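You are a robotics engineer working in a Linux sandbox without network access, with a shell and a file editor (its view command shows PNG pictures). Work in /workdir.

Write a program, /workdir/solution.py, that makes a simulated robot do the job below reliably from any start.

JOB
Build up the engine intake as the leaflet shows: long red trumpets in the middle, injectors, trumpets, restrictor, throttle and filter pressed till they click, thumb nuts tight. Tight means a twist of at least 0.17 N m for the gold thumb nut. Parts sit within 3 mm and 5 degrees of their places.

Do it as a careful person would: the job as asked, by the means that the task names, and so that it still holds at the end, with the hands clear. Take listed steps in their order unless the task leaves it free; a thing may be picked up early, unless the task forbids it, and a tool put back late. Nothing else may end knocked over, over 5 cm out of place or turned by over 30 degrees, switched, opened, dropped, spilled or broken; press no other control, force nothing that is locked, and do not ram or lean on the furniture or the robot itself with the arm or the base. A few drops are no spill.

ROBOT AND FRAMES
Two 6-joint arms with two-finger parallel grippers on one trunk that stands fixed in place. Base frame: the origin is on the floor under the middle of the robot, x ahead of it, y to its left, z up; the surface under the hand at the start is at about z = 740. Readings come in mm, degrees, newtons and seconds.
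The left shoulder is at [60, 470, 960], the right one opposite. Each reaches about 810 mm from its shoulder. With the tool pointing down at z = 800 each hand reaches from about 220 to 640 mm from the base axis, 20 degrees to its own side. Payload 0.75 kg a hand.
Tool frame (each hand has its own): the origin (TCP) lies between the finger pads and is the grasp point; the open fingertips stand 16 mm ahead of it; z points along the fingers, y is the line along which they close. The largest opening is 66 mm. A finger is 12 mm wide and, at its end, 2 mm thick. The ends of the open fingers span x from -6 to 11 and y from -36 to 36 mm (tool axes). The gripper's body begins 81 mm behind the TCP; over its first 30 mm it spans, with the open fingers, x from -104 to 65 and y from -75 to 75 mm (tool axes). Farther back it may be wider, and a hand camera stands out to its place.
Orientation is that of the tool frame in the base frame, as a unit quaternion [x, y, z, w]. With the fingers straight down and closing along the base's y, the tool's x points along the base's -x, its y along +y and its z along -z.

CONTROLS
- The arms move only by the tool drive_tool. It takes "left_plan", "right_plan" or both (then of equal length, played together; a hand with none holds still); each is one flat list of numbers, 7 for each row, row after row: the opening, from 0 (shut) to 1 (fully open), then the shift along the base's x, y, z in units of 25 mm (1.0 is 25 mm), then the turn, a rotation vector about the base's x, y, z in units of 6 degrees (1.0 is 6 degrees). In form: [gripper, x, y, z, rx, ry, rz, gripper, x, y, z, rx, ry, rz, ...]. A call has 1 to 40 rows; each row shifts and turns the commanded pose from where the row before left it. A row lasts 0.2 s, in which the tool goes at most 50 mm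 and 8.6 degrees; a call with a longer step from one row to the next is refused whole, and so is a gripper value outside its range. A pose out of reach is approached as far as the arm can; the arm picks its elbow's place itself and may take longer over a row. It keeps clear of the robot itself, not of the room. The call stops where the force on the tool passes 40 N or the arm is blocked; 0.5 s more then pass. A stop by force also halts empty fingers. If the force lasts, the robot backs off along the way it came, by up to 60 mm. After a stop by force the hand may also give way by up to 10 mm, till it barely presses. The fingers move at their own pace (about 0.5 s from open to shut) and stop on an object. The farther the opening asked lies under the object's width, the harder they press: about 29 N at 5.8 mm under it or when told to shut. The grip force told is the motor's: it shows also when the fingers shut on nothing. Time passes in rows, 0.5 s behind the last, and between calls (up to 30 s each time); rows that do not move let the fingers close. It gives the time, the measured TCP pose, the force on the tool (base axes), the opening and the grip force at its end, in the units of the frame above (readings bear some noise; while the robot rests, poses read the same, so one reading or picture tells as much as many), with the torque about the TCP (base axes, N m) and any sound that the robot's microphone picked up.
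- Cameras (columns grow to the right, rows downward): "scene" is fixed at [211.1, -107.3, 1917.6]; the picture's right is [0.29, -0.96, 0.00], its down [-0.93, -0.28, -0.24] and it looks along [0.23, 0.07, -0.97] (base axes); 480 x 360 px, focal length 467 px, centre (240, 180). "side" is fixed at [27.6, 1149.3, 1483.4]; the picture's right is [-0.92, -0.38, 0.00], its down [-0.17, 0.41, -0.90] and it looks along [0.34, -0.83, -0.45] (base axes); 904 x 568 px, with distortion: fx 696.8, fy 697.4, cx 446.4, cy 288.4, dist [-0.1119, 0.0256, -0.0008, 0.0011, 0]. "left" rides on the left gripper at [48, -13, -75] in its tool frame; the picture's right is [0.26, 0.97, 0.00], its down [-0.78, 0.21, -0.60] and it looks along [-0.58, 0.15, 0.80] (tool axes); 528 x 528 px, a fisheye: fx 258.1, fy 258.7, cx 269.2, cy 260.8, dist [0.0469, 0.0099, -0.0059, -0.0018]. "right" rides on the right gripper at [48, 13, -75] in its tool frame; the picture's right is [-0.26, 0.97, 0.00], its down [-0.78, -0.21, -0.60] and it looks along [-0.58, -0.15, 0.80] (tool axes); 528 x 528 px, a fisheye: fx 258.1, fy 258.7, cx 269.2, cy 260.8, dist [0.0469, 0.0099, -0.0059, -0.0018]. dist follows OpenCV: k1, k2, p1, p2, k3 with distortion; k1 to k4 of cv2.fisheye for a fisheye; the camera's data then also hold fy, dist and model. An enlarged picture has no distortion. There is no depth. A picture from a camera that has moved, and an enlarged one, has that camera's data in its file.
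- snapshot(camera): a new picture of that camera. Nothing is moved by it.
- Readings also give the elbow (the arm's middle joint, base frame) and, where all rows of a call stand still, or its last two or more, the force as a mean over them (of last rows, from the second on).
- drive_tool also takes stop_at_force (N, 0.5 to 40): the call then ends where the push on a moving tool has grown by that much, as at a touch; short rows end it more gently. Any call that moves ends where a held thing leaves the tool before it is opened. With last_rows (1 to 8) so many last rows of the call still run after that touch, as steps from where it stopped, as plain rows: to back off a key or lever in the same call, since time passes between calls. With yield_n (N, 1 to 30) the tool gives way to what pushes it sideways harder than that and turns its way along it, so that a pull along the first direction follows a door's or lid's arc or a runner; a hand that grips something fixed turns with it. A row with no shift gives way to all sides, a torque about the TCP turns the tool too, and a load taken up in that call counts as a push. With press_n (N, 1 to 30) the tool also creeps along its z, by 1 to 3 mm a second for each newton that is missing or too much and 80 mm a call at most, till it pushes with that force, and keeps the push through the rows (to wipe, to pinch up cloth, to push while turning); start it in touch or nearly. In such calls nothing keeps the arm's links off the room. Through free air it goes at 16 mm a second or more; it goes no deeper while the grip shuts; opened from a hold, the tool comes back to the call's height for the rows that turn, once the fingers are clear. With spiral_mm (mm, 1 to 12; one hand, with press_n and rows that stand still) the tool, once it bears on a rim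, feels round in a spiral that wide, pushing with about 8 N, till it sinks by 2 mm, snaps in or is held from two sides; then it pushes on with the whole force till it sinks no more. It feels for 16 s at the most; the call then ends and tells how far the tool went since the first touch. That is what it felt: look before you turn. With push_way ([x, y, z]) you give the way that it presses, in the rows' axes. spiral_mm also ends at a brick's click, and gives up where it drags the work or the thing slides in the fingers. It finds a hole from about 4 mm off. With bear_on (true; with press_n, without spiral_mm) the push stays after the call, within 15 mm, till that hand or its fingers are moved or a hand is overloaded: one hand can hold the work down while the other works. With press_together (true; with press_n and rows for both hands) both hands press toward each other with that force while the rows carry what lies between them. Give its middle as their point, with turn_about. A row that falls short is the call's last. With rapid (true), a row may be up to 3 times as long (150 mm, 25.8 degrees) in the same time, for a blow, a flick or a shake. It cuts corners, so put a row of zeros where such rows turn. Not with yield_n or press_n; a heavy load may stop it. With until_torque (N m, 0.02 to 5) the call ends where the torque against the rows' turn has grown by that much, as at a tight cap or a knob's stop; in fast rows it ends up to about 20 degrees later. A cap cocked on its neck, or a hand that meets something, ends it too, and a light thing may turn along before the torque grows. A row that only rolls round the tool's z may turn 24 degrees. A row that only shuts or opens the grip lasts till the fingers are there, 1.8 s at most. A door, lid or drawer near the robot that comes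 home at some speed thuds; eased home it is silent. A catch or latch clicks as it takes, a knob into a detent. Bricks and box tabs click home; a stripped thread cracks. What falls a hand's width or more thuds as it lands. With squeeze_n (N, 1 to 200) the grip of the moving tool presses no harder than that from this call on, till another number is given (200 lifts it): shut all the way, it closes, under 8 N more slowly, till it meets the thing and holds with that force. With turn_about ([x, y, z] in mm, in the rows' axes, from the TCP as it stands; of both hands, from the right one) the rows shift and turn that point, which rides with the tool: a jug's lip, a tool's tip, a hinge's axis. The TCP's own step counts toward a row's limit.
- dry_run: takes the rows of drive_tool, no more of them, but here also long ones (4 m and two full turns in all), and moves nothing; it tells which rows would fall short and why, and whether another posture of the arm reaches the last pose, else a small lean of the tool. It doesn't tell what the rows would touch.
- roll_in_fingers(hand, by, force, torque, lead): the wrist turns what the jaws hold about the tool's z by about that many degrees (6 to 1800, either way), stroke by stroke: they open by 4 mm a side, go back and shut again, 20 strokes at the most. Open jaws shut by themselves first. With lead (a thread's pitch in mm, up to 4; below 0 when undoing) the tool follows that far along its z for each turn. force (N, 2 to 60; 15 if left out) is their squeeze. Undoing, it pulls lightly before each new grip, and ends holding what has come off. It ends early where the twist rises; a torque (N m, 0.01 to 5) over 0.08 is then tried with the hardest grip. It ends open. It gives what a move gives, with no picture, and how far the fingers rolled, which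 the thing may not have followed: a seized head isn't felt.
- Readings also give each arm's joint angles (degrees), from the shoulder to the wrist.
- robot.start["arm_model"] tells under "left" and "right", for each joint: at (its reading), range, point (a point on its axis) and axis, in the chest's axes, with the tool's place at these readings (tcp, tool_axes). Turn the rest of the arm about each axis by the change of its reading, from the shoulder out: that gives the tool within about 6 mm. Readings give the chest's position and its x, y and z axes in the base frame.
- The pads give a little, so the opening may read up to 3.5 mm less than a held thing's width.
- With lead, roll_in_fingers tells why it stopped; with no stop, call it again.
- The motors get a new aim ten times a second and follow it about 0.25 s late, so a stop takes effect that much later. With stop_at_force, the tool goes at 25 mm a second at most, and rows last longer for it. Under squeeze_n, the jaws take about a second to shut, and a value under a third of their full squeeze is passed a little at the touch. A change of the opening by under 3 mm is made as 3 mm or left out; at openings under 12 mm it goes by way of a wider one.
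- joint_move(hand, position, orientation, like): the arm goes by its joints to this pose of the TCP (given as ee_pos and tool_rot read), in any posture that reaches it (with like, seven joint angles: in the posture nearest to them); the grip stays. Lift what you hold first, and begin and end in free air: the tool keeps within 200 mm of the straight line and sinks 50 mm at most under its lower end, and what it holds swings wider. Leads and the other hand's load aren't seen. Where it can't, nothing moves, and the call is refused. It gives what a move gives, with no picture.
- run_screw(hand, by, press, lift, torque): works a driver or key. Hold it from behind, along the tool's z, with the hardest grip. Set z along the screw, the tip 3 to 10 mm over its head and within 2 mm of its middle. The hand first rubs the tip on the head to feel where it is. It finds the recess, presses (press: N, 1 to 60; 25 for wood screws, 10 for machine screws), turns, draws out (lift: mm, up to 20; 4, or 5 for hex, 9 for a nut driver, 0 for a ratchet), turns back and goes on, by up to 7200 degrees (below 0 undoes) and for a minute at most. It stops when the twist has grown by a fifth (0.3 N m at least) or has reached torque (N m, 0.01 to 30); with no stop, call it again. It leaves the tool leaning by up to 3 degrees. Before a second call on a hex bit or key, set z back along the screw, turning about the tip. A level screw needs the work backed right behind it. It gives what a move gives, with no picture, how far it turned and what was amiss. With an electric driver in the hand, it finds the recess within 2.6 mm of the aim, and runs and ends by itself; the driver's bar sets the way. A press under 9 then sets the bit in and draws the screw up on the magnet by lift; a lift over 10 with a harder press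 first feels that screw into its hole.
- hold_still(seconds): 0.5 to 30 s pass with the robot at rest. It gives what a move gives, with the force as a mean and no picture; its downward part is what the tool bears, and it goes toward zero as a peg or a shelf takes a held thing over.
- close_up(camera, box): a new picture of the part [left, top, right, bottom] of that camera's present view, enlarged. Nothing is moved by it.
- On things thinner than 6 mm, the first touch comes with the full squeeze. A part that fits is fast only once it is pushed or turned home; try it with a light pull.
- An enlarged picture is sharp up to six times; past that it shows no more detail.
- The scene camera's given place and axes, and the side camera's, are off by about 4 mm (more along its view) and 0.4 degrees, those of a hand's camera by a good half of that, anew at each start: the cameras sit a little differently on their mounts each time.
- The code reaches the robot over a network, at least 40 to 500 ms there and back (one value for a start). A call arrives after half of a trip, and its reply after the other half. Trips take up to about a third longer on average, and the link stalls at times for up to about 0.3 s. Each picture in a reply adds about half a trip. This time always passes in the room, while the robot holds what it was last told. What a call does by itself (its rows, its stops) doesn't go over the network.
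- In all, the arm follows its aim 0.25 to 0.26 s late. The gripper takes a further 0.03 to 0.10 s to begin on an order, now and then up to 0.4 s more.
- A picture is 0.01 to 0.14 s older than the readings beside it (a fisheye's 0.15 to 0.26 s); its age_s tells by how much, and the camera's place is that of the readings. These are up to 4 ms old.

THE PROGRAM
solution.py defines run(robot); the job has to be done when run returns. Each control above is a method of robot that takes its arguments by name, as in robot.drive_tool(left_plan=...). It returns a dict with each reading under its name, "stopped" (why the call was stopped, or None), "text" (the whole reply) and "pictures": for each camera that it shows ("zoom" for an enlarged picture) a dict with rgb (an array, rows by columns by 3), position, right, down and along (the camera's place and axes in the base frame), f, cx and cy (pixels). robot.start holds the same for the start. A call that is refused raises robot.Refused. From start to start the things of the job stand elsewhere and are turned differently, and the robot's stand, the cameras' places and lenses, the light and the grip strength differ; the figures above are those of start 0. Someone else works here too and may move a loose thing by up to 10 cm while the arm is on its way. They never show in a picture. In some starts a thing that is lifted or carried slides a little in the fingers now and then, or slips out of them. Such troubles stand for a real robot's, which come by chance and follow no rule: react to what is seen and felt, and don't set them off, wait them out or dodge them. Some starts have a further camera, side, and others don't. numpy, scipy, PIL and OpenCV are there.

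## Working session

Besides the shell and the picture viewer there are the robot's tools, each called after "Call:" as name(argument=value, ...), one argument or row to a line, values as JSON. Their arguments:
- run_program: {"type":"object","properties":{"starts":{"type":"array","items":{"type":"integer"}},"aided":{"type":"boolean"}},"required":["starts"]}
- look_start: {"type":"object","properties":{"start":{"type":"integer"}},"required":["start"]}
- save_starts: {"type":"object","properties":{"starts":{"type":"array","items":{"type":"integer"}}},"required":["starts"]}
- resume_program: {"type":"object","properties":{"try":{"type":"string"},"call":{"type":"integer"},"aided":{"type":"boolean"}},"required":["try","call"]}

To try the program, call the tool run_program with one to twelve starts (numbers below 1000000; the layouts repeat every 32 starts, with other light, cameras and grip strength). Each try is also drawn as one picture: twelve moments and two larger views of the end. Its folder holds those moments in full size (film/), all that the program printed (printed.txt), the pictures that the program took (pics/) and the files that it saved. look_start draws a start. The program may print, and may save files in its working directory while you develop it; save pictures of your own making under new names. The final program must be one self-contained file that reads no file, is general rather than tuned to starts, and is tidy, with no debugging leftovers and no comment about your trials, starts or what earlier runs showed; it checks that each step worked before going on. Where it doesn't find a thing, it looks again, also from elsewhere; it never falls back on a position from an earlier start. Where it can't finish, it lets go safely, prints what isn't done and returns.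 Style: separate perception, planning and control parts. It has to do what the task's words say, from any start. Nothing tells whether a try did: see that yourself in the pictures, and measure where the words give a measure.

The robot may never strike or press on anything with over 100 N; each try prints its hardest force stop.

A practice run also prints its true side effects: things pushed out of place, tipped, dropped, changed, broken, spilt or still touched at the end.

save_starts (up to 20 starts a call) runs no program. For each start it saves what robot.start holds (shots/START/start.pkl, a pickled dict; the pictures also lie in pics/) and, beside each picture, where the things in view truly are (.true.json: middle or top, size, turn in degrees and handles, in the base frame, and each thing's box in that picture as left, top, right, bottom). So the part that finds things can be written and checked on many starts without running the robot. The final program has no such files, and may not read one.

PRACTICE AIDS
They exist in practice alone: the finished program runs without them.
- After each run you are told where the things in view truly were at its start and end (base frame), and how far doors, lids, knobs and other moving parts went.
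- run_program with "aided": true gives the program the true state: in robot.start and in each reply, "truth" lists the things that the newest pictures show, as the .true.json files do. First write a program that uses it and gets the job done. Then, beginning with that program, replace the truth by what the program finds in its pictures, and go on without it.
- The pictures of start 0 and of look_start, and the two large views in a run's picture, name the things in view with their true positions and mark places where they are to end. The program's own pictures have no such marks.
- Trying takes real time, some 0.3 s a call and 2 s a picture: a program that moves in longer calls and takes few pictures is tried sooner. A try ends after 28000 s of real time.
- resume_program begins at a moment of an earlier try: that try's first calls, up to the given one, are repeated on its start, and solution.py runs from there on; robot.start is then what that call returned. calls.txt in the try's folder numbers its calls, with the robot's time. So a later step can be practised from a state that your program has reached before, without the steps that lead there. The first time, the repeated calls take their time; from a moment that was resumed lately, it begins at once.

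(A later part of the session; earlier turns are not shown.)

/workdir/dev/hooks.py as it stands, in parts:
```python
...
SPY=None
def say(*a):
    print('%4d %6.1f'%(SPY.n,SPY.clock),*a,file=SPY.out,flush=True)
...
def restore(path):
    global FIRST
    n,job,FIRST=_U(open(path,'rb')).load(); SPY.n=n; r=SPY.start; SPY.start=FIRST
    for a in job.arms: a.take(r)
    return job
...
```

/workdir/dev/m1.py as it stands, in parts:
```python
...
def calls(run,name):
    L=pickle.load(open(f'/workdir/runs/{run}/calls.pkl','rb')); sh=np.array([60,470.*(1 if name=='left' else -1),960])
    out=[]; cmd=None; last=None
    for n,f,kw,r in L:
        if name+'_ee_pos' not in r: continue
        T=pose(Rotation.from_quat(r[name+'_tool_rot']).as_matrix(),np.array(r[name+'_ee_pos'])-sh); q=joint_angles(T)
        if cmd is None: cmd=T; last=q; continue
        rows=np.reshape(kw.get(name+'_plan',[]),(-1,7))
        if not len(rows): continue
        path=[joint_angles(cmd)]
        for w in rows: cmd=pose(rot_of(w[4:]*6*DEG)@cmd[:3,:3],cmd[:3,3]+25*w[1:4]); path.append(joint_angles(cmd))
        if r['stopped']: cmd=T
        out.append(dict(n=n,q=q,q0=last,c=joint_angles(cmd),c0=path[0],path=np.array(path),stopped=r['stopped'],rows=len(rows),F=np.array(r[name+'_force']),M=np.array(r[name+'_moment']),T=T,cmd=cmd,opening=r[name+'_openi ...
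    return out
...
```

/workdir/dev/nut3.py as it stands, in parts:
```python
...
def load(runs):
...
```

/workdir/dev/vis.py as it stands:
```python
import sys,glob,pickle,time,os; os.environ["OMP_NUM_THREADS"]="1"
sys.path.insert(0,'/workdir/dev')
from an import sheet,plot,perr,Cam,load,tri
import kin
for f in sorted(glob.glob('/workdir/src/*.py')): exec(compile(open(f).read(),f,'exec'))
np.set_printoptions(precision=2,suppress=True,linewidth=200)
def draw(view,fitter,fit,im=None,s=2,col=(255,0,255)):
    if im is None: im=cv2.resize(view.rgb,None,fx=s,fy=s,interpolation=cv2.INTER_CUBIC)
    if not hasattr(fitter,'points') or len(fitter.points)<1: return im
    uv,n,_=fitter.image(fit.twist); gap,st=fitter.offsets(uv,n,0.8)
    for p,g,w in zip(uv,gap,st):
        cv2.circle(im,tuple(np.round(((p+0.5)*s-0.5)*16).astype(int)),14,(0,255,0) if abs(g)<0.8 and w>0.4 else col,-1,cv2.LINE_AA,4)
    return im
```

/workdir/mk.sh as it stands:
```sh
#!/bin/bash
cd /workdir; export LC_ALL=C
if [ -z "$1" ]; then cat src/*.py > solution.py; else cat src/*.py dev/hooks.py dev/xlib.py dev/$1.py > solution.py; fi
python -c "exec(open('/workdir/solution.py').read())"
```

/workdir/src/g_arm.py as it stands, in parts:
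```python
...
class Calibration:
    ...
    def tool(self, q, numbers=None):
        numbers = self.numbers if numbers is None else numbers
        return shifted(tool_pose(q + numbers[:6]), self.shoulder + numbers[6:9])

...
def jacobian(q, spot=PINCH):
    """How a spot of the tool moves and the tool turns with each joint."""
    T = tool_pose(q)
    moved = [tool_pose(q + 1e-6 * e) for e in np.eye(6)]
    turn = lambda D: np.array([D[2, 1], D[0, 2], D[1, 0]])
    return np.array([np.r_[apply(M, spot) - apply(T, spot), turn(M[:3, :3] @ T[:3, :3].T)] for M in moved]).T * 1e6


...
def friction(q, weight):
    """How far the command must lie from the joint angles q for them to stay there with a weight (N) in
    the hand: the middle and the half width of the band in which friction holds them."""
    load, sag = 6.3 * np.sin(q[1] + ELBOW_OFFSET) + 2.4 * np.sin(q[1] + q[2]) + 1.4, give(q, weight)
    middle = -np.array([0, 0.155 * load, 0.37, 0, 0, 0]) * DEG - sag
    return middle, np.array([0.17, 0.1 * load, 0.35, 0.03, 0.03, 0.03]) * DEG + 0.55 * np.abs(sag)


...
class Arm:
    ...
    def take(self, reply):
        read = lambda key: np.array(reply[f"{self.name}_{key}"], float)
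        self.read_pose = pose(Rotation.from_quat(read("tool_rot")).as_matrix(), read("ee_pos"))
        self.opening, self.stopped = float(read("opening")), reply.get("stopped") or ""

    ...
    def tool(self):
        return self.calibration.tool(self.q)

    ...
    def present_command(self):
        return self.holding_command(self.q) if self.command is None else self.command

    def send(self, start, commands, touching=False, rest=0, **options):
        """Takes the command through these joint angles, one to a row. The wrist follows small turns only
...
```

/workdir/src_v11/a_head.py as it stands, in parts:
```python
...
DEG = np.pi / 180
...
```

```bash
cd /workdir && cat > dev/x34.py <<'E'
def main(robot):
    job=restore('/workdir/runs/051_start192/cp_trumpets.pkl'); SPY.n=966; arm=job.arms[0]
    arm.stiff_elbow=0.0; arm.aim_opening=0; arm.borne=3.3; arm.sense=np.array([-1,1,-1,0,0,0.]); arm.command=arm.present_command()
    def show(tag):
        J=jacobian(arm.q,np.zeros(3)); tau=-(J[:3].T@arm.force/1000+J[3:].T@arm.moment)
        say(tag,'q',(arm.q/DEG)[1:3].round(2),'c-q',((arm.command-arm.q)/DEG)[1:3].round(2) if arm.command is not None else None,'tau',tau[1:3].round(1),'F',arm.force.round(),'z %.0f'%arm.tool[2,3],arm.reply['left_joint angles'])
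    def step(d2,d3,rows=2,rest=4):
        c=arm.present_command(); d=np.array([0,d2,d3,0,-d2-d3,0])*DEG
        ok=arm.send(c,[c+d*k/rows for k in range(1,rows+1)],touching=True,rest=rest); show('step %s %s'%(d2,d3)); return ok
    def wait(): arm.take(SPY.hold_still(seconds=1.0)); show('wait')
    show('start'); step(-3.7,5.9,3,0); say(arm.reply['text']); wait(); wait()
    step(-4.4,-0.2,2,0); wait(); wait(); step(0,0); step(0,0)
    for k in range(5): step(1,0)
    for k in range(5): step(-1,0)
    step(0,1);step(0,1);step(0,1);step(0,-1);step(0,-1);step(0,-1)
E
./mk.sh x34
```

```text
(no output)
```

Call:
resume_program(
  try="051_start192",
  call=966,
  aided=true,
)

```text
start 192: the program ran to its end; ended at 1677 s after 24 calls; force stops 3, the hardest at 40 N; side effects: intake cover is still touched; picture: runs/054_start192/film.png
truly, at the start (base frame, mm): rail pillar middle [574.0, 230.0, 763.0], turned -113.0 degrees; rail pillar middle [697.0, 183.0, 763.0], turned -118.0 degrees; fuel rail middle [296.0, -78.0, 749.0], turned -83.0 degrees; plenum cover middle [596.0, 344.0, 778.0], turned 1.0 degrees; fuel injector middle [383.0, 102.0, 773.0], turned -83.0 degrees; fuel injector middle [390.0, 48.0, 773.0], turned -83.0 degrees; fuel injector middle [396.0, -7.0, 773.0], turned -83.0 degrees; fuel injector middle [403.0, -61.0, 773.0], turned -83.0 degrees; gold thumb nut middle [328.0, 114.0, 746.0], turned -94.0 degrees; gold thumb nut middle [306.0, 165.0, 746.0], turned -103.0 degrees; short intake trumpet middle [344.0, -258.0, 758.0], turned -93.0 degrees; long intake trumpet middle [317.0, -342.0, 765.0], turned -124.0 degrees; long intake trumpet middle [492.0, -240.0, 765.0], turned -101.0 degrees; short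 intake trumpet middle [420.0, -395.0, 758.0], turned -108.0 degrees; gold thumb nut middle [524.0, 135.0, 746.0], turned -76.0 degrees; gold thumb nut middle [624.0, 174.0, 746.0], turned -63.0 degrees
truly, at the end (base frame, mm): rail pillar middle [477.0, -105.0, 777.0], turned 164.0 degrees; rail pillar middle [477.0, 35.0, 777.0], turned 178.0 degrees; fuel rail middle [477.0, -34.0, 809.0], turned -90.0 degrees; plenum cover middle [543.0, -24.0, 850.0], turned -90.0 degrees; fuel injector middle [473.0, 70.0, 782.0], turned -90.0 degrees; fuel injector middle [473.0, 0.0, 782.0], turned -89.0 degrees; fuel injector middle [473.0, -140.0, 782.0], turned -89.0 degrees; fuel injector middle [473.0, -70.0, 782.0], turned -90.0 degrees; gold thumb nut middle [477.0, -105.0, 824.0], turned -114.0 degrees; gold thumb nut middle [306.0, 165.0, 746.0], turned -103.0 degrees; short intake trumpet middle [555.0, -140.0, 806.0], turned -64.0 degrees; long intake trumpet middle [555.0, -70.0, 813.0], turned -28.0 degrees; long intake trumpet middle [555.0, 0.0, 813.0], turned -124.0 degrees; short intake trumpet middle [555.0, 70.0, 806.0], turned -117.0 degrees; gold thumb nut middle [477.0, 35.0, 824.0], turned -99.0 degrees; gold thumb nut middle [624.0, 174.0, 746.0], turned -63.0 degrees
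real 38s
```

```bash
cd /workdir; cat runs/054_start192/log.txt | grep -v "^right\|^truth" | cut -c1-220
```

```text
 966    0.0 start q [46.61 48.15] c-q [-0.73 -1.27] tau [-2.  -3.5] F [-11.   9.  -3.] z 971 [41.9, 46.7, 0.0, 48.0, 24.3, 38.5, -35.8]
 967 1631.6   !  {} row 5 (left hand): the force on the tool passed its limit at 40 N (the readings are from after the stop); CMD=MEAS []
 967 1631.6 step -3.7 5.9 q [46.69 53.4 ] c-q [0. 0.] tau [-3.2 -5.1] F [-14.  12.  -4.] z 933 [41.9, 46.8, 0.0, 53.3, 23.9, 37.0, -35.0]
 967 1631.6 clock: 1631.6
left_ee_pos: [543.1, -28.9, 933.7]
left_tool_rot: [0.481, 0.78, -0.198, 0.347]
left_force: [-13.9, 11.9, -4.3]
left_moment: [-0.19, -0.14, 0.11]
left_opening: 45.5
left_grip_force: 33.1
left_joint angles: [41.9, 46.8, 0.0, 53.3, 23.9, 37.0, -35.0]
left_elbow: [253.1, 297.0, 1121.9]
left joints allow a turn about the tool's z of: [140.0, -210.0]
chest position: [-0.1, -0.2, 959.9]
chest axes: [[1.0, 0.0, -0.0001], [0.0, 1.0, 0.0], [0.0001, 0.0, 1.0]]
stops so far: 1, the hardest at 40 N
stopped in row 5 (left hand): the force on the tool passed its limit at 40 N (the readings are from after the stop); the commanded pose is now the measured one
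 968 1633.1 wait q [46.71 53.29] c-q [-0.02  0.1 ] tau [-3.  -4.9] F [-13.  13.  -4.] z 933 [41.9, 46.8, 0.0, 53.2, 23.8, 37.0, -35.0]
 969 1634.7 wait q [46.76 53.17] c-q [-0.08  0.22] tau [-3.5 -4.8] F [-12.  10.  -5.] z 933 [41.9, 46.8, 0.0, 53.1, 23.8, 37.0, -35.0]
 970 1636.1 step -4.4 -0.2 q [46.66 52.25] c-q [-4.37  0.94] tau [-10.2  -2.1] F [ 18. -16. -16.] z 932 [41.9, 46.7, 0.0, 52.3, 23.7, 41.7, -34.8]
 971 1637.7 wait q [46.51 52.43] c-q [-4.23  0.77] tau [-10.4  -2. ] F [ 19. -17. -16.] z 933 [41.9, 46.6, 0.0, 52.2, 23.7, 41.7, -34.8]
 972 1639.3 wait q [46.42 52.33] c-q [-4.13  0.87] tau [-9.3 -1.3] F [ 19. -17. -15.] z 934 [41.9, 46.6, 0.0, 52.1, 23.7, 41.7, -34.8]
 973 1640.5   !  {} row 4 (left hand): the force on the tool passed its limit at 40 N (the readings are from after the stop); CMD=MEAS []
 973 1640.5 step 0 0 q [46.46 52.08] c-q [0. 0.] tau [-1.2 -0.6] F [ 1.  0. -2.] z 934 [41.9, 46.5, 0.0, 52.0, 23.4, 42.0, -34.8]
 974 1642.8 step 0 0 q [46.33 52.73] c-q [ 0.13 -0.65] tau [-2.7 -4.9] F [-15.  12.  -4.] z 932 [41.9, 46.6, 0.0, 52.3, 23.5, 42.1, -34.9]
 975 1645.0 step 1 0 q [46.99 52.87] c-q [ 0.47 -0.79] tau [1.  1.7] F [ 5. -4.  1.] z 927 [41.9, 47.2, 0.0, 52.6, 23.8, 40.3, -35.0]
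 976 1647.2 step 1 0 q [47.69 52.57] c-q [ 0.77 -0.48] tau [ 2.2 -0.2] F [-7.  6.  4.] z 922 [41.9, 47.7, 0.0, 52.6, 23.9, 39.4, -35.8]
 977 1649.4 step 1 0 q [48.89 52.94] c-q [ 0.57 -0.85] tau [0.5 1. ] F [ 4. -2.  1.] z 907 [41.8, 49.1, 0.0, 52.6, 23.8, 38.6, -35.2]
 978 1651.6 step 1 0 q [49.79 52.84] c-q [ 0.68 -0.75] tau [ 0.6 -0.5] F [-4.  3.  1.] z 898 [41.8, 49.8, 0.0, 52.9, 24.0, 37.5, -36.2]
 979 1653.8 step 1 0 q [50.19 53.03] c-q [ 1.27 -0.94] tau [ 1.5 -1.1] F [-9.  8.  3.] z 894 [41.8, 50.4, 0.0, 52.8, 23.9, 36.5, -35.5]
 980 1656.0 step -1 0 q [50.18 52.95] c-q [ 0.28 -0.86] tau [0.9 2.7] F [10. -9.  0.] z 894 [41.8, 50.3, 0.0, 52.6, 23.9, 37.1, -35.6]
 981 1658.2 step -1 0 q [50.21 52.37] c-q [-0.75 -0.29] tau [-3.4 -2.3] F [-1.  2. -5.] z 895 [41.6, 50.2, 0.0, 52.4, 23.3, 38.4, -34.3]
 982 1660.4 step -1 0 q [50.02 52.54] c-q [-1.56 -0.45] tau [-3.7  3.2] F [ 24. -21.  -8.] z 895 [41.5, 50.1, 0.0, 52.4, 23.7, 39.0, -34.9]
 983 1662.6 step -1 0 q [49.79 52.58] c-q [-2.33 -0.5 ] tau [-6.2  1.9] F [ 25. -21. -12.] z 895 [41.5, 49.9, 0.0, 52.5, 23.5, 39.9, -36.0]
 984 1663.9   !  {} row 4 (left hand): the force on the tool passed its limit at 40 N (the readings are from after the stop); CMD=MEAS []
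 984 1663.9 step -1 0 q [49.77 52.43] c-q [0. 0.] tau [-2.2 -2.3] F [-5.  2. -3.] z 895 [41.6, 49.9, 0.0, 52.3, 23.4, 40.7, -37.1]
 985 1666.1 step 0 1 q [49.68 53.07] c-q [0.09 0.35] tau [3.6 4.9] F [ 12. -11.   4.] z 895 [41.6, 49.8, 0.0, 52.9, 23.7, 39.2, -37.5]
 986 1668.3 step 0 1 q [49.34 53.85] c-q [0.43 0.57] tau [3.4 3.1] F [ 5. -2.  4.] z 895 [41.8, 49.4, 0.0, 53.7, 23.5, 38.3, -37.6]
 987 1670.5 step 0 1 q [48.88 55.  ] c-q [0.89 0.43] tau [3.5 2.2] F [-1.  0.  5.] z 894 [41.9, 49.0, 0.0, 54.9, 23.4, 36.8, -37.5]
 988 1672.7 step 0 -1 q [48.91 54.64] c-q [ 0.86 -0.21] tau [3.4 2.5] F [ 2. -2.  5.] z 895 [41.8, 49.1, 0.0, 54.4, 23.7, 38.2, -37.9]
 989 1674.9 step 0 -1 q [49.31 53.58] c-q [ 0.46 -0.15] tau [1.2 0.8] F [ 1. -0.  2.] z 895 [41.8, 49.4, 0.0, 53.5, 23.2, 39.2, -37.5]
 990 1677.1 step 0 -1 q [49.41 53.26] c-q [ 0.36 -0.83] tau [-1.5 -2. ] F [-6.  4. -2.] z 895 [41.7, 49.6, 0.0, 53.0, 23.3, 39.8, -37.5]
```

```bash
cd /workdir && python - <<'E'
s=open('dev/x34.py').read()
s=s[:s.index("    show('start')")]+'''    show('start'); step(-5,0,4); step(-3,0,3); step(2.3,0); wait()
    step(-3.7,5.9,3,0); wait()
    step(-4.4,-0.2,2,0); wait(); wait()
    for k in range(7): step(1,0)
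    for k in range(5): step(-1,0)
    step(2,0); step(0,3); step(0,3)
    for k in range(4): step(1,0)
    for k in range(6): step(-1,0)
'''
open('dev/x34.py','w').write(s)
E
./mk.sh x34
```

```text
(no output)
```

Call:
resume_program(
  try="051_start192",
  call=966,
  aided=true,
)

```text
start 192: the program ran to its end; ended at 1701 s after 34 calls; force stops 2, the hardest at 40 N; side effects: none; picture: runs/055_start192/film.png
truly, at the start (base frame, mm): rail pillar middle [574.0, 230.0, 763.0], turned -113.0 degrees; rail pillar middle [697.0, 183.0, 763.0], turned -118.0 degrees; fuel rail middle [296.0, -78.0, 749.0], turned -83.0 degrees; plenum cover middle [596.0, 344.0, 778.0], turned 1.0 degrees; fuel injector middle [383.0, 102.0, 773.0], turned -83.0 degrees; fuel injector middle [390.0, 48.0, 773.0], turned -83.0 degrees; fuel injector middle [396.0, -7.0, 773.0], turned -83.0 degrees; fuel injector middle [403.0, -61.0, 773.0], turned -83.0 degrees; gold thumb nut middle [328.0, 114.0, 746.0], turned -94.0 degrees; gold thumb nut middle [306.0, 165.0, 746.0], turned -103.0 degrees; short intake trumpet middle [344.0, -258.0, 758.0], turned -93.0 degrees; long intake trumpet middle [317.0, -342.0, 765.0], turned -124.0 degrees; long intake trumpet middle [492.0, -240.0, 765.0], turned -101.0 degrees; short intake trumpet middle [420.0, -395.0, 758.0], turned -108.0 degrees; gold thumb nut middle [524.0, 135.0, 746.0], turned -76.0 degrees; gold thumb nut middle [624.0, 174.0, 746.0], turned -63.0 degrees
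truly, at the end (base frame, mm): rail pillar middle [477.0, -105.0, 777.0], turned 164.0 degrees; rail pillar middle [477.0, 35.0, 777.0], turned 178.0 degrees; fuel rail middle [477.0, -34.0, 809.0], turned -90.0 degrees; plenum cover middle [556.0, -36.0, 834.0], turned -90.0 degrees; fuel injector middle [473.0, 70.0, 782.0], turned -90.0 degrees; fuel injector middle [473.0, 0.0, 782.0], turned -89.0 degrees; fuel injector middle [473.0, -140.0, 782.0], turned -89.0 degrees; fuel injector middle [473.0, -70.0, 782.0], turned -90.0 degrees; gold thumb nut middle [477.0, -105.0, 824.0], turned -114.0 degrees; gold thumb nut middle [306.0, 165.0, 746.0], turned -103.0 degrees; short intake trumpet middle [555.0, -140.0, 806.0], turned -64.0 degrees; long intake trumpet middle [555.0, -70.0, 813.0], turned -28.0 degrees; long intake trumpet middle [555.0, 0.0, 813.0], turned -124.0 degrees; short intake trumpet middle [555.0, 70.0, 806.0], turned -117.0 degrees; gold thumb nut middle [477.0, 35.0, 824.0], turned -99.0 degrees; gold thumb nut middle [624.0, 174.0, 746.0], turned -63.0 degrees
real 60s
```

```bash
cd /workdir; cat runs/055_start192/log.txt | cut -c1-110
```

```text
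 966    0.0 start q [46.61 48.15] c-q [-0.73 -1.27] tau [-2.  -3.5] F [-11.   9.  -3.] z 971 [41.9, 46.7, 0.0,
 967 1631.6   !  {} row 5 (left hand): the force on the tool passed its limit at 40 N (the readings are from a
 967 1631.6 step -5 0 q [46.57 48.07] c-q [0. 0.] tau [0.4 1.2] F [ 5. -4.  1.] z 964 [41.9, 46.7, 0.0, 48.0, 
 968 1634.0 step -3 0 q [45.66 47.96] c-q [-2.1   0.11] tau [-3.1  2.2] F [ 20. -17.  -4.] z 971 [41.9, 45.7, 
 969 1636.2 step 2.3 0 q [45.66 48.27] c-q [ 0.21 -0.2 ] tau [-1.8 -2.9] F [-9.  7. -3.] z 972 [41.9, 45.8, 0.
 970 1637.8 wait q [45.7  48.26] c-q [ 0.17 -0.19] tau [-1.2 -2.5] F [-10.   6.  -2.] z 972 [41.9, 45.8, 0.0, 
 971 1639.5 step -3.7 5.9 q [45.26 53.53] c-q [-3.1   0.44] tau [-5.   3.1] F [ 27. -24.  -8.] z 942 [41.9, 45
 972 1641.1 wait q [45.22 53.65] c-q [-3.05  0.32] tau [-4.5  3.7] F [ 28. -25.  -7.] z 942 [41.9, 45.4, 0.0, 
 973 1642.0   !  {} row 2 (left hand): the force on the tool passed its limit at 40 N (the readings are from a
 973 1642.0 step -4.4 -0.2 q [45.33 53.49] c-q [0. 0.] tau [-1.2 -1.8] F [-3.  4. -1.] z 939 [41.9, 45.3, 0.0,
 974 1643.6 wait q [45.28 53.67] c-q [ 0.04 -0.18] tau [-1.8 -3.2] F [-9.  8. -2.] z 939 [41.9, 45.4, 0.0, 53.
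 975 1645.2 wait q [45.33 53.61] c-q [ 0.   -0.12] tau [-1.7 -3.2] F [-9.  8. -2.] z 939 [41.9, 45.4, 0.0, 53.
 976 1647.4 step 1 0 q [45.83 54.13] c-q [ 0.5  -0.64] tau [0.2 0.3] F [ 1. -1.  0.] z 933 [41.9, 46.0, 0.0, 5
 977 1649.6 step 1 0 q [46.66 54.2 ] c-q [ 0.67 -0.71] tau [-0.7 -2.6] F [-10.   8.  -1.] z 924 [41.8, 46.8, 0
 978 1651.8 step 1 0 q [47.28 54.14] c-q [ 1.05 -0.65] tau [3.1 1.5] F [-2.  2.  5.] z 920 [41.8, 47.3, 0.0, 5
 979 1654.0 step 1 0 q [48.71 54.24] c-q [ 0.62 -0.75] tau [0.8 0.2] F [-2.  1.  1.] z 904 [41.8, 48.8, 0.0, 5
 980 1656.2 step 1 0 q [49.52 54.25] c-q [ 0.81 -0.76] tau [-1.1 -3.3] F [-12.  10.  -0.] z 896 [41.8, 49.6, 0
 981 1658.4 step 1 0 q [50.13 53.85] c-q [ 1.2  -0.36] tau [3.8 1.2] F [-4.  5.  7.] z 894 [41.9, 50.2, 0.0, 5
 982 1660.5 step 1 0 q [50.59 53.96] c-q [ 1.74 -0.47] tau [5.5 4. ] F [ 3. -3.  8.] z 891 [42.2, 50.7, 0.0, 5
 983 1662.7 step -1 0 q [50.51 53.75] c-q [ 0.81 -0.26] tau [1.7 2.5] F [ 5. -5.  1.] z 892 [42.1, 50.7, 0.0, 
 984 1664.9 step -1 0 q [50.34 53.46] c-q [-0.01  0.03] tau [1.  4.3] F [ 16. -14.  -1.] z 893 [42.0, 50.4, 0.
 985 1667.1 step -1 0 q [49.84 53.98] c-q [-0.51 -0.49] tau [-0.3  4. ] F [ 18. -16.  -3.] z 894 [41.7, 49.9, 
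 986 1669.3 step -1 0 q [49.53 53.99] c-q [-1.2 -0.5] tau [-4.4 -0.2] F [10. -9. -8.] z 895 [41.5, 49.6, 0.0, 
 987 1671.5 step -1 0 q [49.19 54.24] c-q [-1.86 -0.75] tau [-5.4  1.2] F [ 19. -16. -11.] z 895 [41.5, 49.4, 
 988 1673.7 step 2 0 q [49.24 54.36] c-q [ 0.09 -0.87] tau [-1.7 -1. ] F [ 0. -0. -3.] z 896 [41.9, 49.4, 0.0,
 989 1675.9 step 0 3 q [48.83 56.21] c-q [0.5  0.28] tau [2.9 3.9] F [ 8. -8.  3.] z 894 [42.1, 48.9, 0.0, 56.
 990 1678.1 step 0 3 q [47.71 59.06] c-q [1.62 0.43] tau [5.6 3.4] F [-2.  0.  8.] z 893 [42.4, 47.8, 0.0, 58.
 991 1680.3 step 1 0 q [47.82 59.26] c-q [2.5  0.23] tau [9.9 5.8] F [-2.  0. 15.] z 893 [42.4, 47.9, 0.0, 59.
 992 1682.5 step 1 0 q [48.11 59.27] c-q [3.22 0.22] tau [13.   8.1] F [ 1. -0. 19.] z 892 [42.6, 48.2, 0.0, 5
 993 1684.7 step 1 0 q [48.44 59.35] c-q [3.89 0.14] tau [13.9  7.1] F [-7.  6. 21.] z 891 [42.7, 48.6, 0.0, 5
 994 1686.9 step 1 0 q [50.02 59.27] c-q [3.31 0.22] tau [12.6 10.1] F [  9. -10.  17.] z 875 [42.8, 50.1, 0.0
 995 1689.0 step -1 0 q [50.   58.92] c-q [2.33 0.57] tau [6.  5.4] F [ 4. -7.  7.] z 876 [42.8, 50.0, 0.0, 58
 996 1691.2 step -1 0 q [49.69 59.22] c-q [1.64 0.27] tau [4.8 8. ] F [ 20. -19.   3.] z 876 [42.6, 49.8, 0.0,
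 997 1693.4 step -1 0 q [49.15 59.54] c-q [ 1.18 -0.05] tau [4.8 5.6] F [  9. -10.   5.] z 876 [42.3, 49.2, 0.
 998 1695.6 step -1 0 q [48.84 59.6 ] c-q [ 0.48 -0.12] tau [2.5 5.2] F [ 15. -14.   1.] z 876 [42.1, 48.9, 0.
 999 1697.8 step -1 0 q [48.53 59.65] c-q [-0.2  -0.16] tau [-1.   2.3] F [ 12. -10.  -4.] z 877 [42.0, 48.6, 
1000 1700.6   !  {} row 8 (left hand): the held thing left the tool; CMD=MEAS []
1000 1700.6 step -1 0 q [47.72 60.25] c-q [0. 0.] tau [-1.  -2.2] F [-7.  5. -1.] z 878 [40.8, 47.8, 0.0, 60.1
```

```bash
cd /workdir/dev && cat > p16.py <<'E'
from m1 import *
import glob
for f in sorted(glob.glob('/workdir/runs/0[345]*/calls.pkl')):
    run=f.split('/')[-2]
    if not open(f.replace('calls.pkl','log.txt')).read().count('CMD=MEAS'): continue
    for name in ('left','right'):
        C=calls(run,name); since=None
        for d in C:
            if d['stopped']: since=0; why='F' if 'force' in d['stopped'] else 'slip'; continue
            if since is None: continue
            since+=1
            if since<=3:
                m,b=friction(d['q'],0); dq=d['q']-d['q0']; out=''
                for j in (1,2):
                    if abs(dq[j])>0.5*DEG and d['rows']<12: out+=' j%d %s res %.2f'%(j+1,'+' if dq[j]>0 else '-',((d['c']-d['q'])[j]-m[j]-b[j]*np.sign(dq[j]))/DEG)
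                if out: print(run,name,d['n'],why,since,'q3 %.0f'%(d['q'][2]/DEG),'open',d['opening'],out)
E
python p16.py | grep -v "05[1-5]_" | head -60; for f in ../runs/0[345]*/log.txt; do n=$(grep -c "passed its limit" $f); [ $n -gt 0 ] && echo $f $n $(awk '/=====/{s=$4" "$5} /passed its limit/{c[s]++} END{for(k in c) printf "%s:%d ",k,c[k]}' $f); done
```

```text
030_start38 right 71 F 1 q3 104 open 54.0  j2 + res 0.88 j3 + res 0.16
030_start38 right 72 F 2 q3 104 open 54.0  j2 + res 0.79
033_start64 left 908 F 3 q3 54 open 45.6  j3 + res -0.00
033_start64 left 931 F 1 q3 56 open 45.6  j3 + res 0.70
033_start64 left 932 F 2 q3 56 open 45.6  j2 + res 0.88
033_start64 left 933 F 3 q3 56 open 45.6  j2 + res 0.99
033_start64 left 952 F 1 q3 61 open 45.6  j2 - res 0.39 j3 + res 0.08
033_start64 left 953 F 2 q3 57 open 45.6  j2 + res 0.66 j3 - res 0.35
033_start64 left 954 F 3 q3 54 open 45.6  j2 + res 0.85 j3 - res 0.26
033_start64 left 960 F 1 q3 41 open 45.6  j3 - res 0.64
033_start64 left 962 F 1 q3 35 open 45.6  j3 - res 4.33
033_start64 left 963 F 2 q3 49 open 45.6  j2 - res -0.78 j3 + res 2.17
033_start64 left 967 F 1 q3 51 open 45.6  j3 - res 1.39
033_start64 left 971 F 1 q3 51 open 45.6  j3 - res 1.25
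033_start64 left 974 F 2 q3 51 open 45.6  j2 + res -2.87
033_start64 left 975 F 3 q3 50 open 45.6  j2 + res -2.84 j3 - res 2.69
033_start64 left 980 F 1 q3 39 open 58.5  j2 - res 0.60 j3 - res 1.33
033_start66 right 468 slip 2 q3 57 open 35.0  j2 + res -0.02 j3 - res 2.17
033_start66 right 470 slip 3 q3 52 open 35.0  j2 - res -0.79 j3 - res 3.58
033_start66 right 1184 F 3 q3 55 open 34.1  j2 + res 0.07 j3 - res 1.81
033_start69 left 1004 F 1 q3 43 open 44.3  j3 - res 0.77
033_start69 left 1005 F 2 q3 58 open 44.3  j2 - res 0.61 j3 + res 0.19
033_start69 left 1008 F 3 q3 61 open 44.3  j3 + res -0.54
033_start70 right 878 slip 3 q3 106 open 63.6  j2 - res 0.74 j3 - res 0.55
033_start73 right 1487 slip 3 q3 72 open 55.4  j2 - res 0.42 j3 - res 1.09
035_start108 left 2073 F 3 q3 55 open 37.4  j2 - res 0.40 j3 - res 1.45
035_start108 left 2130 F 3 q3 54 open 37.4  j2 - res 0.33 j3 - res 1.74
035_start108 left 2140 F 1 q3 54 open 37.9  j3 + res 0.90
035_start108 left 2178 F 1 q3 53 open 37.5  j3 + res 2.32
035_start108 left 2179 F 2 q3 52 open 37.4  j3 - res 0.92
035_start108 left 2257 F 3 q3 47 open 37.4  j2 - res 0.38 j3 - res 1.46
035_start108 left 2289 F 1 q3 52 open 37.8  j3 + res 2.08
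035_start108 left 2307 F 1 q3 51 open 37.4  j3 - res 1.17
035_start108 left 2309 F 3 q3 44 open 37.4  j2 - res 0.29 j3 - res 1.98
035_start108 left 2345 F 3 q3 47 open 37.4  j2 - res 0.40 j3 - res 1.14
035_start108 left 2435 F 1 q3 58 open 37.4  j3 - res 1.18
035_start108 left 2437 F 3 q3 51 open 37.4  j2 - res 0.26 j3 - res 1.75
035_start108 left 2454 F 1 q3 51 open 37.4  j3 - res 0.94
035_start108 left 2456 F 3 q3 45 open 37.4  j2 - res 0.35 j3 - res 1.41
035_start108 left 2492 F 1 q3 49 open 37.4  j3 - res 1.19
035_start108 left 2494 F 3 q3 41 open 37.4  j2 - res 0.33 j3 - res 2.72
035_start108 left 2626 F 3 q3 40 open 37.4  j2 - res 0.40 j3 - res 1.78
035_start108 left 2699 F 1 q3 53 open 37.7  j3 + res 2.28
035_start108 left 2700 F 2 q3 52 open 37.4  j3 - res 1.20
035_start108 left 2722 F 1 q3 53 open 37.4  j3 - res 1.02
035_start108 left 2724 F 3 q3 47 open 37.4  j2 - res 0.52 j3 - res 1.88
035_start108 left 2740 F 3 q3 46 open 37.4  j2 - res 0.27 j3 - res 1.17
035_start108 left 2885 F 2 q3 45 open 37.4  j3 - res 1.48
035_start108 left 2968 F 3 q3 35 open 37.4  j3 - res 2.24
035_start108 left 3000 F 1 q3 46 open 37.4  j3 + res 1.81
035_start108 left 3001 F 2 q3 45 open 37.4  j3 - res 1.20
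035_start108 left 3073 F 1 q3 45 open 37.4  j3 - res 1.61
035_start108 left 3075 F 3 q3 36 open 37.4  j3 - res 2.34
035_start108 right 2107 F 3 q3 40 open 37.7  j2 - res 0.26 j3 - res 2.29
035_start108 right 2161 F 1 q3 46 open 37.7  j3 - res 1.04
035_start108 right 2163 F 3 q3 40 open 37.7  j2 - res 0.66 j3 - res 1.18
035_start108 right 2271 F 1 q3 49 open 37.9  j2 - res 7.76 j3 + res 1.66
035_start108 right 2511 F 3 q3 43 open 37.7  j2 - res 0.33 j3 - res 1.81
035_start108 right 2528 F 3 q3 41 open 37.7  j2 - res 0.67 j3 - res 1.66
035_start108 right 2646 F 3 q3 41 open 37.7  j2 - res 0.52 j3 - res 1.53
../runs/030_start38/log.txt 1 :1
../runs/033_start64/log.txt 34 plenum cover:34
../runs/033_start66/log.txt 2 thumb nut:2
../runs/033_start69/log.txt 2 plenum cover:2
../runs/035_start108/log.txt 34 restrictor [:34
../runs/037_start136/log.txt 1 thumb nut:1
../runs/045_start16/log.txt 1 fuel rail:1
../runs/047_start55/log.txt 3 :3
../runs/051_start192/log.txt 14 plenum cover:14
../runs/052_start192/log.txt 29 plenum cover:29
../runs/054_start192/log.txt 4 :4
../runs/055_start192/log.txt 2 :2
```

Call:
save_starts(
  starts=[16,17,18,19,20,21,22,23,24,25,26,27,28,29,30,31],
)

```text
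shots/16: start.pkl, pics/000_scene.true.json, pics/000_right.true.json, pics/000_left.true.json, pics/000_side.true.json
shots/17: start.pkl, pics/000_scene.true.json, pics/000_right.true.json, pics/000_left.true.json, pics/000_side.true.json
shots/18: start.pkl, pics/000_scene.true.json, pics/000_right.true.json, pics/000_left.true.json, pics/000_side.true.json
shots/19: start.pkl, pics/000_scene.true.json, pics/000_right.true.json, pics/000_left.true.json, pics/000_side.true.json
shots/20: start.pkl, pics/000_scene.true.json, pics/000_right.true.json, pics/000_left.true.json, pics/000_side.true.json
shots/21: start.pkl, pics/000_scene.true.json, pics/000_right.true.json, pics/000_left.true.json, pics/000_side.true.json
shots/22: start.pkl, pics/000_scene.true.json, pics/000_right.true.json, pics/000_left.true.json, pics/000_side.true.json
shots/23: start.pkl, pics/000_scene.true.json, pics/000_right.true.json, pics/000_left.true.json, pics/000_side.true.json
shots/24: start.pkl, pics/000_scene.true.json, pics/000_right.true.json, pics/000_left.true.json, pics/000_side.true.json
shots/25: start.pkl, pics/000_scene.true.json, pics/000_right.true.json, pics/000_left.true.json, pics/000_side.true.json
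shots/26: start.pkl, pics/000_scene.true.json, pics/000_right.true.json, pics/000_left.true.json, pics/000_side.true.json
shots/27: start.pkl, pics/000_scene.true.json, pics/000_right.true.json, pics/000_left.true.json, pics/000_side.true.json
shots/28: start.pkl, pics/000_scene.true.json, pics/000_right.true.json, pics/000_left.true.json, pics/000_side.true.json
shots/29: start.pkl, pics/000_scene.true.json, pics/000_right.true.json, pics/000_left.true.json, pics/000_side.true.json
shots/30: start.pkl, pics/000_scene.true.json, pics/000_right.true.json, pics/000_left.true.json, pics/000_side.true.json
shots/31: start.pkl, pics/000_scene.true.json, pics/000_right.true.json, pics/000_left.true.json, pics/000_side.true.json
```

```bash
cd /workdir/dev && python - <<'E'
import json,glob
for i in range(32):
    try: d=json.load(open(f'/workdir/shots/{i}/pics/000_scene.true.json'))
    except Exception as e: print(i,'-'); continue
    T=d['things'] if isinstance(d,dict) else d
    if i==16: print([t['name'] for t in T])
    f=lambda n:[[round(v) for v in t['centre'][:2]] for t in T if n in t['name']]
    print(i,f('jig') or f('base') or f('fixture'),f('cover'),end=' | ')
E
grep -l "lay%d\|lay{" *.py; cat fl.py | head -30
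```

```text
0 [] [[596, 344]] | 1 [] [[439, 337]] | 2 [] [[581, 394]] | 3 [] [[474, 373]] | 4 [] [[585, 292]] | 5 [] [[483, 386]] | 6 [] [[440, 389]] | 7 [] [[542, 426]] | 8 [] [[456, 395]] | 9 [] [[508, 300]] | 10 [] [[535, 332]] | 11 [] [[574, 360]] | 12 [] [[595, 346]] | 13 [] [[510, 424]] | 14 [] [[601, 408]] | 15 [] [[593, 287]] | ['rail pillar', 'rail pillar', 'fuel rail', 'plenum cover', 'fuel injector', 'fuel injector', 'fuel injector', 'fuel injector', 'gold thumb nut', 'gold thumb nut', 'short intake trumpet', 'long intake trumpet', 'long intake trumpet', 'short intake trumpet', 'gold thumb nut', 'gold thumb nut']
16 [] [[519, 493]] | 17 [] [[532, 324]] | 18 [] [[530, 542]] | 19 [] [[504, 385]] | 20 [] [[478, 390]] | 21 [] [[424, 306]] | 22 [] [[462, 383]] | 23 [] [[540, 399]] | 24 [] [[451, 343]] | 25 [] [[633, 362]] | 26 [] [[648, 381]] | 27 [] [[417, 357]] | 28 [] [[441, 372]] | 29 [] [[455, 381]] | 30 [] [[426, 388]] | 31 [] [[520, 409]] | p1.py
s1.py
s2.py
from vis import *
KINDS={k.name.replace(' ','_'):k for k in list(globals().values()) if isinstance(k,Kind)}
def loadfit(pat):
    f=sorted(glob.glob('/workdir/runs/'+pat+'*.pkl'))[0]; d=pickle.load(open(f,'rb'))
    d['view']=View(cv2.imdecode(d['rgb'],1),d['T'],d['focal'],d['centre'],d['fisheye'])
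    d['hiders']=[Thing(KINDS[a.replace(' ','_')],T) if isinstance(a,str) else Body([Hull(c) for c in a],T) for a,T in d['hiders']]
    return d
def loadkeep(pat):
    f=sorted(glob.glob('/workdir/runs/'+pat+'*.pkl'))[0]; T,fo,c,fi=pickle.load(open(f,'rb'))
    return View(cv2.imread(f[:-4]+'.png')[...,::-1].copy(),T,fo,c,fi)
def profile(v,T,z0,z1,R,s=8,solids=None,gamma=0.7):
    e=apply(inv(T),v.T[:3,3]); d=np.array([-e[0],-e[1],0]); d/=length(d); u=np.array([d[1],-d[0],0])
    U,V=np.meshgrid(np.arange(-R*s,R*s+1)/s,np.arange(z1*s,z0*s-1,-1)/s)
    uv=v.project(apply(T,U[...,None]*u+V[...,None]*UP)).astype(np.float32)
    im=cv2.remap(v.rgb,uv,None,cv2.INTER_CUBIC); im=(255*(im/255.)**gamma).astype(np.uint8); g=im.copy()
    for r in range(-R//5*5+5,R+1,5): cv2.line(g,((r+R)*s,0),((r+R)*s,2000),(255,255,255)); cv2.putText(im,str(r),((r+R)*s-8,12),0,.4,(255,255,0)) if r%10==0 else 0
    for z in range(z0//5*5+5,z1,5): cv2.line(g,(0,(z1-z)*s),(2000,(z1-z)*s),(255,255,255)); cv2.putText(im,str(z),(0,(z1-z)*s),0,.4,(255,255,0)) if z%10==0 else 0
    im=cv2.addWeighted(im,.75,g,.25,0)
    if solids:
        F=EdgeFitter(v,solids,T,np.ones(6),step=0.7)
        if F.sample(np.zeros(6)):
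            P=F.points; t=-(e@d)/((P-e)@d); Q=e+(P-e)*t[:,None]
            for a,b in zip(Q@u,Q[:,2]): cv2.circle(im,(int((a+R)*s*16),int((z1-b)*s*16)),10,(255,0,255),-1,cv2.LINE_AA,4)
    return im
```

```bash
cd /workdir/dev && cat s2.py; cat ../src/ee_bench.py
```

```text
from mos import *
ims=[]
for i in range(12):
    p,L=mosaic(i); v=plan_view([View.of(p)]); S=Survey(v)
    lay=pickle.load(open(f'/workdir/tmp/lay{i}.pkl','rb'))
    rack=Thing(RACK,next(T for n,T in lay if n=='rack'))
    print(i,'yaw %.0f'%(yaw_of(rack.T)/DEG),[round(S.paint_share(Thing(INJECTOR,rack.T@pose(p=(0,y,RACK_FLOOR_Z))),8,32),2) for y in (*RACK_SLOTS_Y,-55,0,55)], [T[:2,3].round() for n,T in lay if n=='pillar'])
    if i==4: cv2.imwrite('/workdir/tmp/a.png',cv2.resize(v.rgb,None,fx=.6,fy=.6,interpolation=cv2.INTER_AREA)[...,::-1])


# ======================================================================================
# Perception: what is where
# ======================================================================================
LOOSE_KINDS = (RAIL, RACK, COVER, INJECTOR, SHORT, LONG, RESTRICTOR, NUT, FILTER, THROTTLE, PILLAR)
SEEN, SURE = 0.36, 0.5   # the support of a fit that counts, and of one that needs no second look


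def squashed(kind, across, share):
    """The solids of a kind, narrowed in one direction to a share of their width."""
    return [Laid(solid, pose(np.eye(3) - max(1 - share, 0) * np.outer(across, across))) for solid in kind.solids]


def best_fit(fit_near, guess):
    """Fits a thing near a guess; where that is poor, also near the outcome of a wider search."""
    fit = fit_near(guess, 1)
    return fit if fit.support > SURE else best([fit, fit_near(fit_near(guess, 3).T, 1)])


class Bench:
    """What is known of the things on the table, and the looks that keep it up to date."""

    def __init__(self, robot):
        self.robot = robot
        self.things, self.phantoms, self.jig, self.table = [], [], None, None

    def others(self, *left_out):
        return [thing for thing in self.things if thing not in left_out]

    def loose(self, kind):
        return [thing for thing in self.things if thing.kind is kind and thing.seat is None]

    def occupant(self, seat):
        return next((thing for thing in self.things if thing.seat is seat), None)

    def scene_view(self):
        whole = View.of(self.robot.start["pictures"]["scene"])
        tile = whole.size / 3 + 2
        area = whole.project([(x, y, TABLE_Z) for x in range(220, 800, 20) for y in range(-540, 541, 20)])
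        tiles = []
        for corner in itertools.product(*[np.linspace(0, size - side, 3) for size, side in zip(whole.size, tile)]):
            if ((area > corner) & (area < corner + tile)).all(1).any():
                box = [float(v) for v in (*corner, *(corner + tile))]
                tiles.append(View.of(self.robot.close_up(camera="scene", box=box)["pictures"]["zoom"]))
        return plan_view(tiles)

    def missing(self, kind):
        return kind.count - sum(thing.kind is kind for thing in self.things)

    def forget(self, thing):
        self.things = self.others(thing)
        if thing.astray:
            self.phantoms.append(thing)

    def survey(self):
        """Brings what is known up to date by the scene camera. The arms have to be out of the way."""
        survey = Survey(self.scene_view())
        self.things = [thing for thing in self.things if thing.kind in (JIG, LEAFLET, STAND) or thing.seat
                       or thing.kind in LOOSE_KINDS and survey.shows(thing, self.others(thing))]
        self.add_missing(survey)

    def survey_from(self, arm):
        """Looks for what is missing with a hand's camera."""
        camera = arm.calibration.camera(arm.q)
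        self.add_missing(Survey(plan_view([arm.look(apply(camera, (0, 0, 100)), 64)[0]])))

    def add_missing(self, survey):
        astray = self.jig is not None
        if self.jig is None:
            self.jig = next(iter(survey.find(JIG, [], 1)), None)
            if self.jig is None:
                return
            self.table = survey.table_top()
            self.things = [self.jig, survey.find_leaflet(self.jig), Thing(STAND, upright(0, 0, TABLE_Z))]
        for kind in LOOSE_KINDS:
            if self.missing(kind):
                self.things += survey.find(kind, self.things, self.missing(kind), astray, self.phantoms)

    def sight_jig(self, arm, shift, turn_deg):
        """Learns from a look at the jig where the hand truly is."""
        view, q = arm.look()
        tool = arm.calibration.tool(q)
        hiders = [fingers(tool, arm.opening)] + self.others(self.jig)
        fit = EdgeFitter(view, JIG.solids, self.jig.T, spread(shift, turn_deg), tool, hiders, step=2.0).run(5)
        if fit.support > SEEN:
            arm.calibration.learn(q, fit, self.jig.T)

    def look_at(self, arm, thing, margin, around=None):
        """A picture of a thing that the hand is above, or of a spot on it, and the bodies that may hide it."""
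        if around is None:
            around, margin = thing.middle, length(thing.kind.high - thing.kind.low) / 2 + margin
        view, q = arm.look(around, margin)
        return view, [fingers(arm.calibration.tool(q), arm.opening)] + self.others(thing)

    def inspect(self, arm, thing, shift, tilt_deg, around=None):
        """Fits a thing that the hand is above. Against the table, the throttle's knob is looked for all round."""
        view, hiders = self.look_at(arm, thing, 2.5 * shift if around is None else 45, around)
        fit = fit_any_spin if thing.kind is THROTTLE and thing.T[2, 3] < TABLE_Z + 5 else fit_resting
        return fit(view, thing.kind, thing.T, (shift, shift, 2), tilt_deg, hiders)

    def check_loose(self, arm, thing):
        """Looks where a thing is that the hand is about to take and, if it is astray, which end is which."""
        kind = thing.kind
        if thing.astray and kind.lying is not None:
            view, hiders = self.look_at(arm, thing, 12)
            one_way = kind is PILLAR or kind is INJECTOR and standing(thing.T)
            guesses = [thing.T] if one_way else [thing.T, thing.T @ kind.flipped]
            fit = best(fit_any_spin(view, kind, T, (4, 4, 2), 1, hiders) for T in guesses)
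        else:
            fit = self.inspect(arm, thing, 4, 0.3)
        if fit.support < SEEN:
            self.forget(thing)
            raise Mishap(f"the {kind.name} is not where it was")
        thing.T, thing.astray = fit.T, False

    def find_toppled(self, arm, rail):
        """Looks from aside whether the rail lies on its side, and if so, returns it as a toppled thing. Its
        underside is known by the cups."""
        view, hiders = self.look_at(arm, rail, 12)
        flat, toppled = (fit_resting(view, kind, rail.T, (4, 4, 2), 0.3, hiders) for kind in (RAIL, TOPPLED_RAIL))
        if toppled.support < max(flat.support, SEEN):
            return None
        T = spun(toppled.T, np.pi * (apply(inv(toppled.T), view.T[:3, 3])[0] > 0))
        cups = EdgeFitter(view, RAIL_CUPS, T @ RAIL_ON_ITS_SIDE, spread(0.7, 0), hiders=hiders).run(1)
        self.things = self.others(rail) + [Thing(TOPPLED_RAIL, spun(T, np.pi * (cups.support < SEEN)))]
        return self.things[-1]

    def find_load(self, arm):
        """Looks how the load lies in the fingers; tells whether it shows there."""
        kind = arm.load.kind

        def fit_near(guess, doubt):
            view, q = arm.look(apply(arm.tool @ guess, kind.middle), length(kind.high - kind.low) / 2 + 6 * doubt)
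            tool = arm.calibration.tool(q)
            solids = squashed(kind, guess[1, :3], (arm.opening + 0.8) / arm.grip.width) if kind.soft else kind.solids
            hiders = [fingers(tool, arm.opening)] + self.others(arm.load)
            fit = EdgeFitter(view, solids, tool @ guess, spread((2, 1, 2), (1.5, 3, spin_doubt(kind))) * doubt,
                             pivot=tool @ pose(rot_y(np.arctan2(guess[0, 2], guess[2, 2])), PINCH), hiders=hiders).run()
            return Fit(inv(tool) @ best_turn(view, kind, fit.T, hiders, SPIN_SEARCH), fit.support)

        fit = best_fit(fit_near, arm.in_tool)
        if fit.support > SEEN:
            arm.in_tool, arm.load.T = fit.T, arm.tool @ fit.T
        return fit.support > SEEN

    def check_load(self, arm):
        if not self.find_load(arm):
            raise Mishap(f"the {arm.load.kind.name} doesn't show in the fingers")

    def find_seat(self, arm, seat):
        """Where a seat is, after a look at the part that takes it."""
        goal = self.jig.T @ seat.T
        for host in (thing for thing in self.things if thing.kind is seat.host):
            mouth = (0, 0, host.kind.height)
            fit = self.inspect(arm, host, 1.5, 0.3, apply(host.T, mouth))
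            if fit.support > SEEN:
                goal = shifted(goal, apply(fit.T, mouth) - apply(self.jig.T @ host.seat.T, mouth))
        return goal

    def check_seated(self, arm, part):
        """Looks at a part that was set on the jig; returns how far it stands above its seat. One that
        fails this twice running counts as loose again."""
        goal = self.jig.T @ part.seat.T
        for doubt in (1, 2):
            fit = self.inspect(arm, part, 1.2 * doubt, 0.6 * doubt)
            off = inv(goal) @ fit.T
            there = length(off[:2, 3]) < 3.5 and off[2, 3] < part.seat.rest + 3.5 and tilt_of(off) < 4 * DEG
            if there and fit.support > SEEN:
                part.T, part.astray = upright(*fit.T[:3, 3], yaw_of(fit.T)), False
                return off[2, 3]
        if part.astray and not part.clicked:
            part.seat = None
        part.astray = True
        raise Mishap(f"the {part.kind.name} isn't in its place")
```

```bash
cd /workdir/dev && cat s1.py | head -20; cat mos.py; ls ../runs/041_start16/pics | head -20
```

```text
from mos import *
def overlay(v,things,im=None,s=1,hiders=()):
    im=cv2.resize(v.rgb,None,fx=s,fy=s,interpolation=cv2.INTER_CUBIC) if im is None else im
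    for t in things:
        F=EdgeFitter(v,t.solids,t.T,np.ones(6),hiders=hiders)
        if F.sample(np.zeros(6)):
            for p in v.project(apply(t.T,F.points)): cv2.circle(im,tuple(np.round(((p+.5)*s-.5)*16).astype(int)),10,(255,0,255),-1,cv2.LINE_AA,4)
    return im
if __name__=='__main__':
  ims=[]
  for i in map(int,sys.argv[1:]):
    p,L=mosaic(i); t0=time.time(); v=plan_view([View.of(p)]); S=Survey(v); known=[]; out=[]
    for kind in (JIG,LEAFLET,RAIL,RACK,COVER,SHORT,LONG,RESTRICTOR,NUT,FILTER,THROTTLE,PILLAR):
        f=S.find(kind,known,kind.count) if kind is not LEAFLET else [S.find_leaflet(known[0])]; known+=f
        out.append('%s %s'%(kind.name[:5],S.trace[:kind.count+1]))
    print(i,' '.join(out),'%.1fs'%(time.time()-t0))
    ims.append(overlay(v,known)); pickle.dump([(t.kind.name,t.T) for t in known],open(f'/workdir/tmp/lay{i}.pkl','wb'))
  sheet(ims,3,'/workdir/tmp/a.png',0.4)
from vis import *
def mosaic(i):
    L=pickle.load(open(f'/workdir/runs/007_start{i}/log.pkl','rb'))
    T=[d['pictures']['zoom'] for d in L if d['tag']=='tile']
    p=dict(T[0]); p['rgb']=np.vstack([np.hstack([t['rgb'] for t in T[3*r:3*r+3]]) for r in range(3)])
    return p,L
def top(v,z,x0=200,x1=800,y0=-560,y1=600,s=1):
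    X,Y=np.meshgrid(np.arange(x1,x0,-s),np.arange(y1,y0,-s),indexing='ij')
    uv=v.project(np.dstack([X,Y,0*X+z])).astype(np.float32)
    return cv2.remap(v.rgb,uv,None,cv2.INTER_LINEAR)
if __name__=='__main__':
    ims=[]
    for i in range(12):
        p,L=mosaic(i); ims.append(top(View(p),770))
    sheet(ims,3,'/workdir/tmp/a.png',0.55)
000_left.json
000_left.png
000_right.json
000_right.png
000_scene.json
000_scene.png
000_side.json
000_side.png
004_zoom.json
004_zoom.png
005_zoom.json
005_zoom.png
006_zoom.json
006_zoom.png
007_zoom.json
007_zoom.png
008_zoom.json
008_zoom.png
009_zoom.json
009_zoom.png
```

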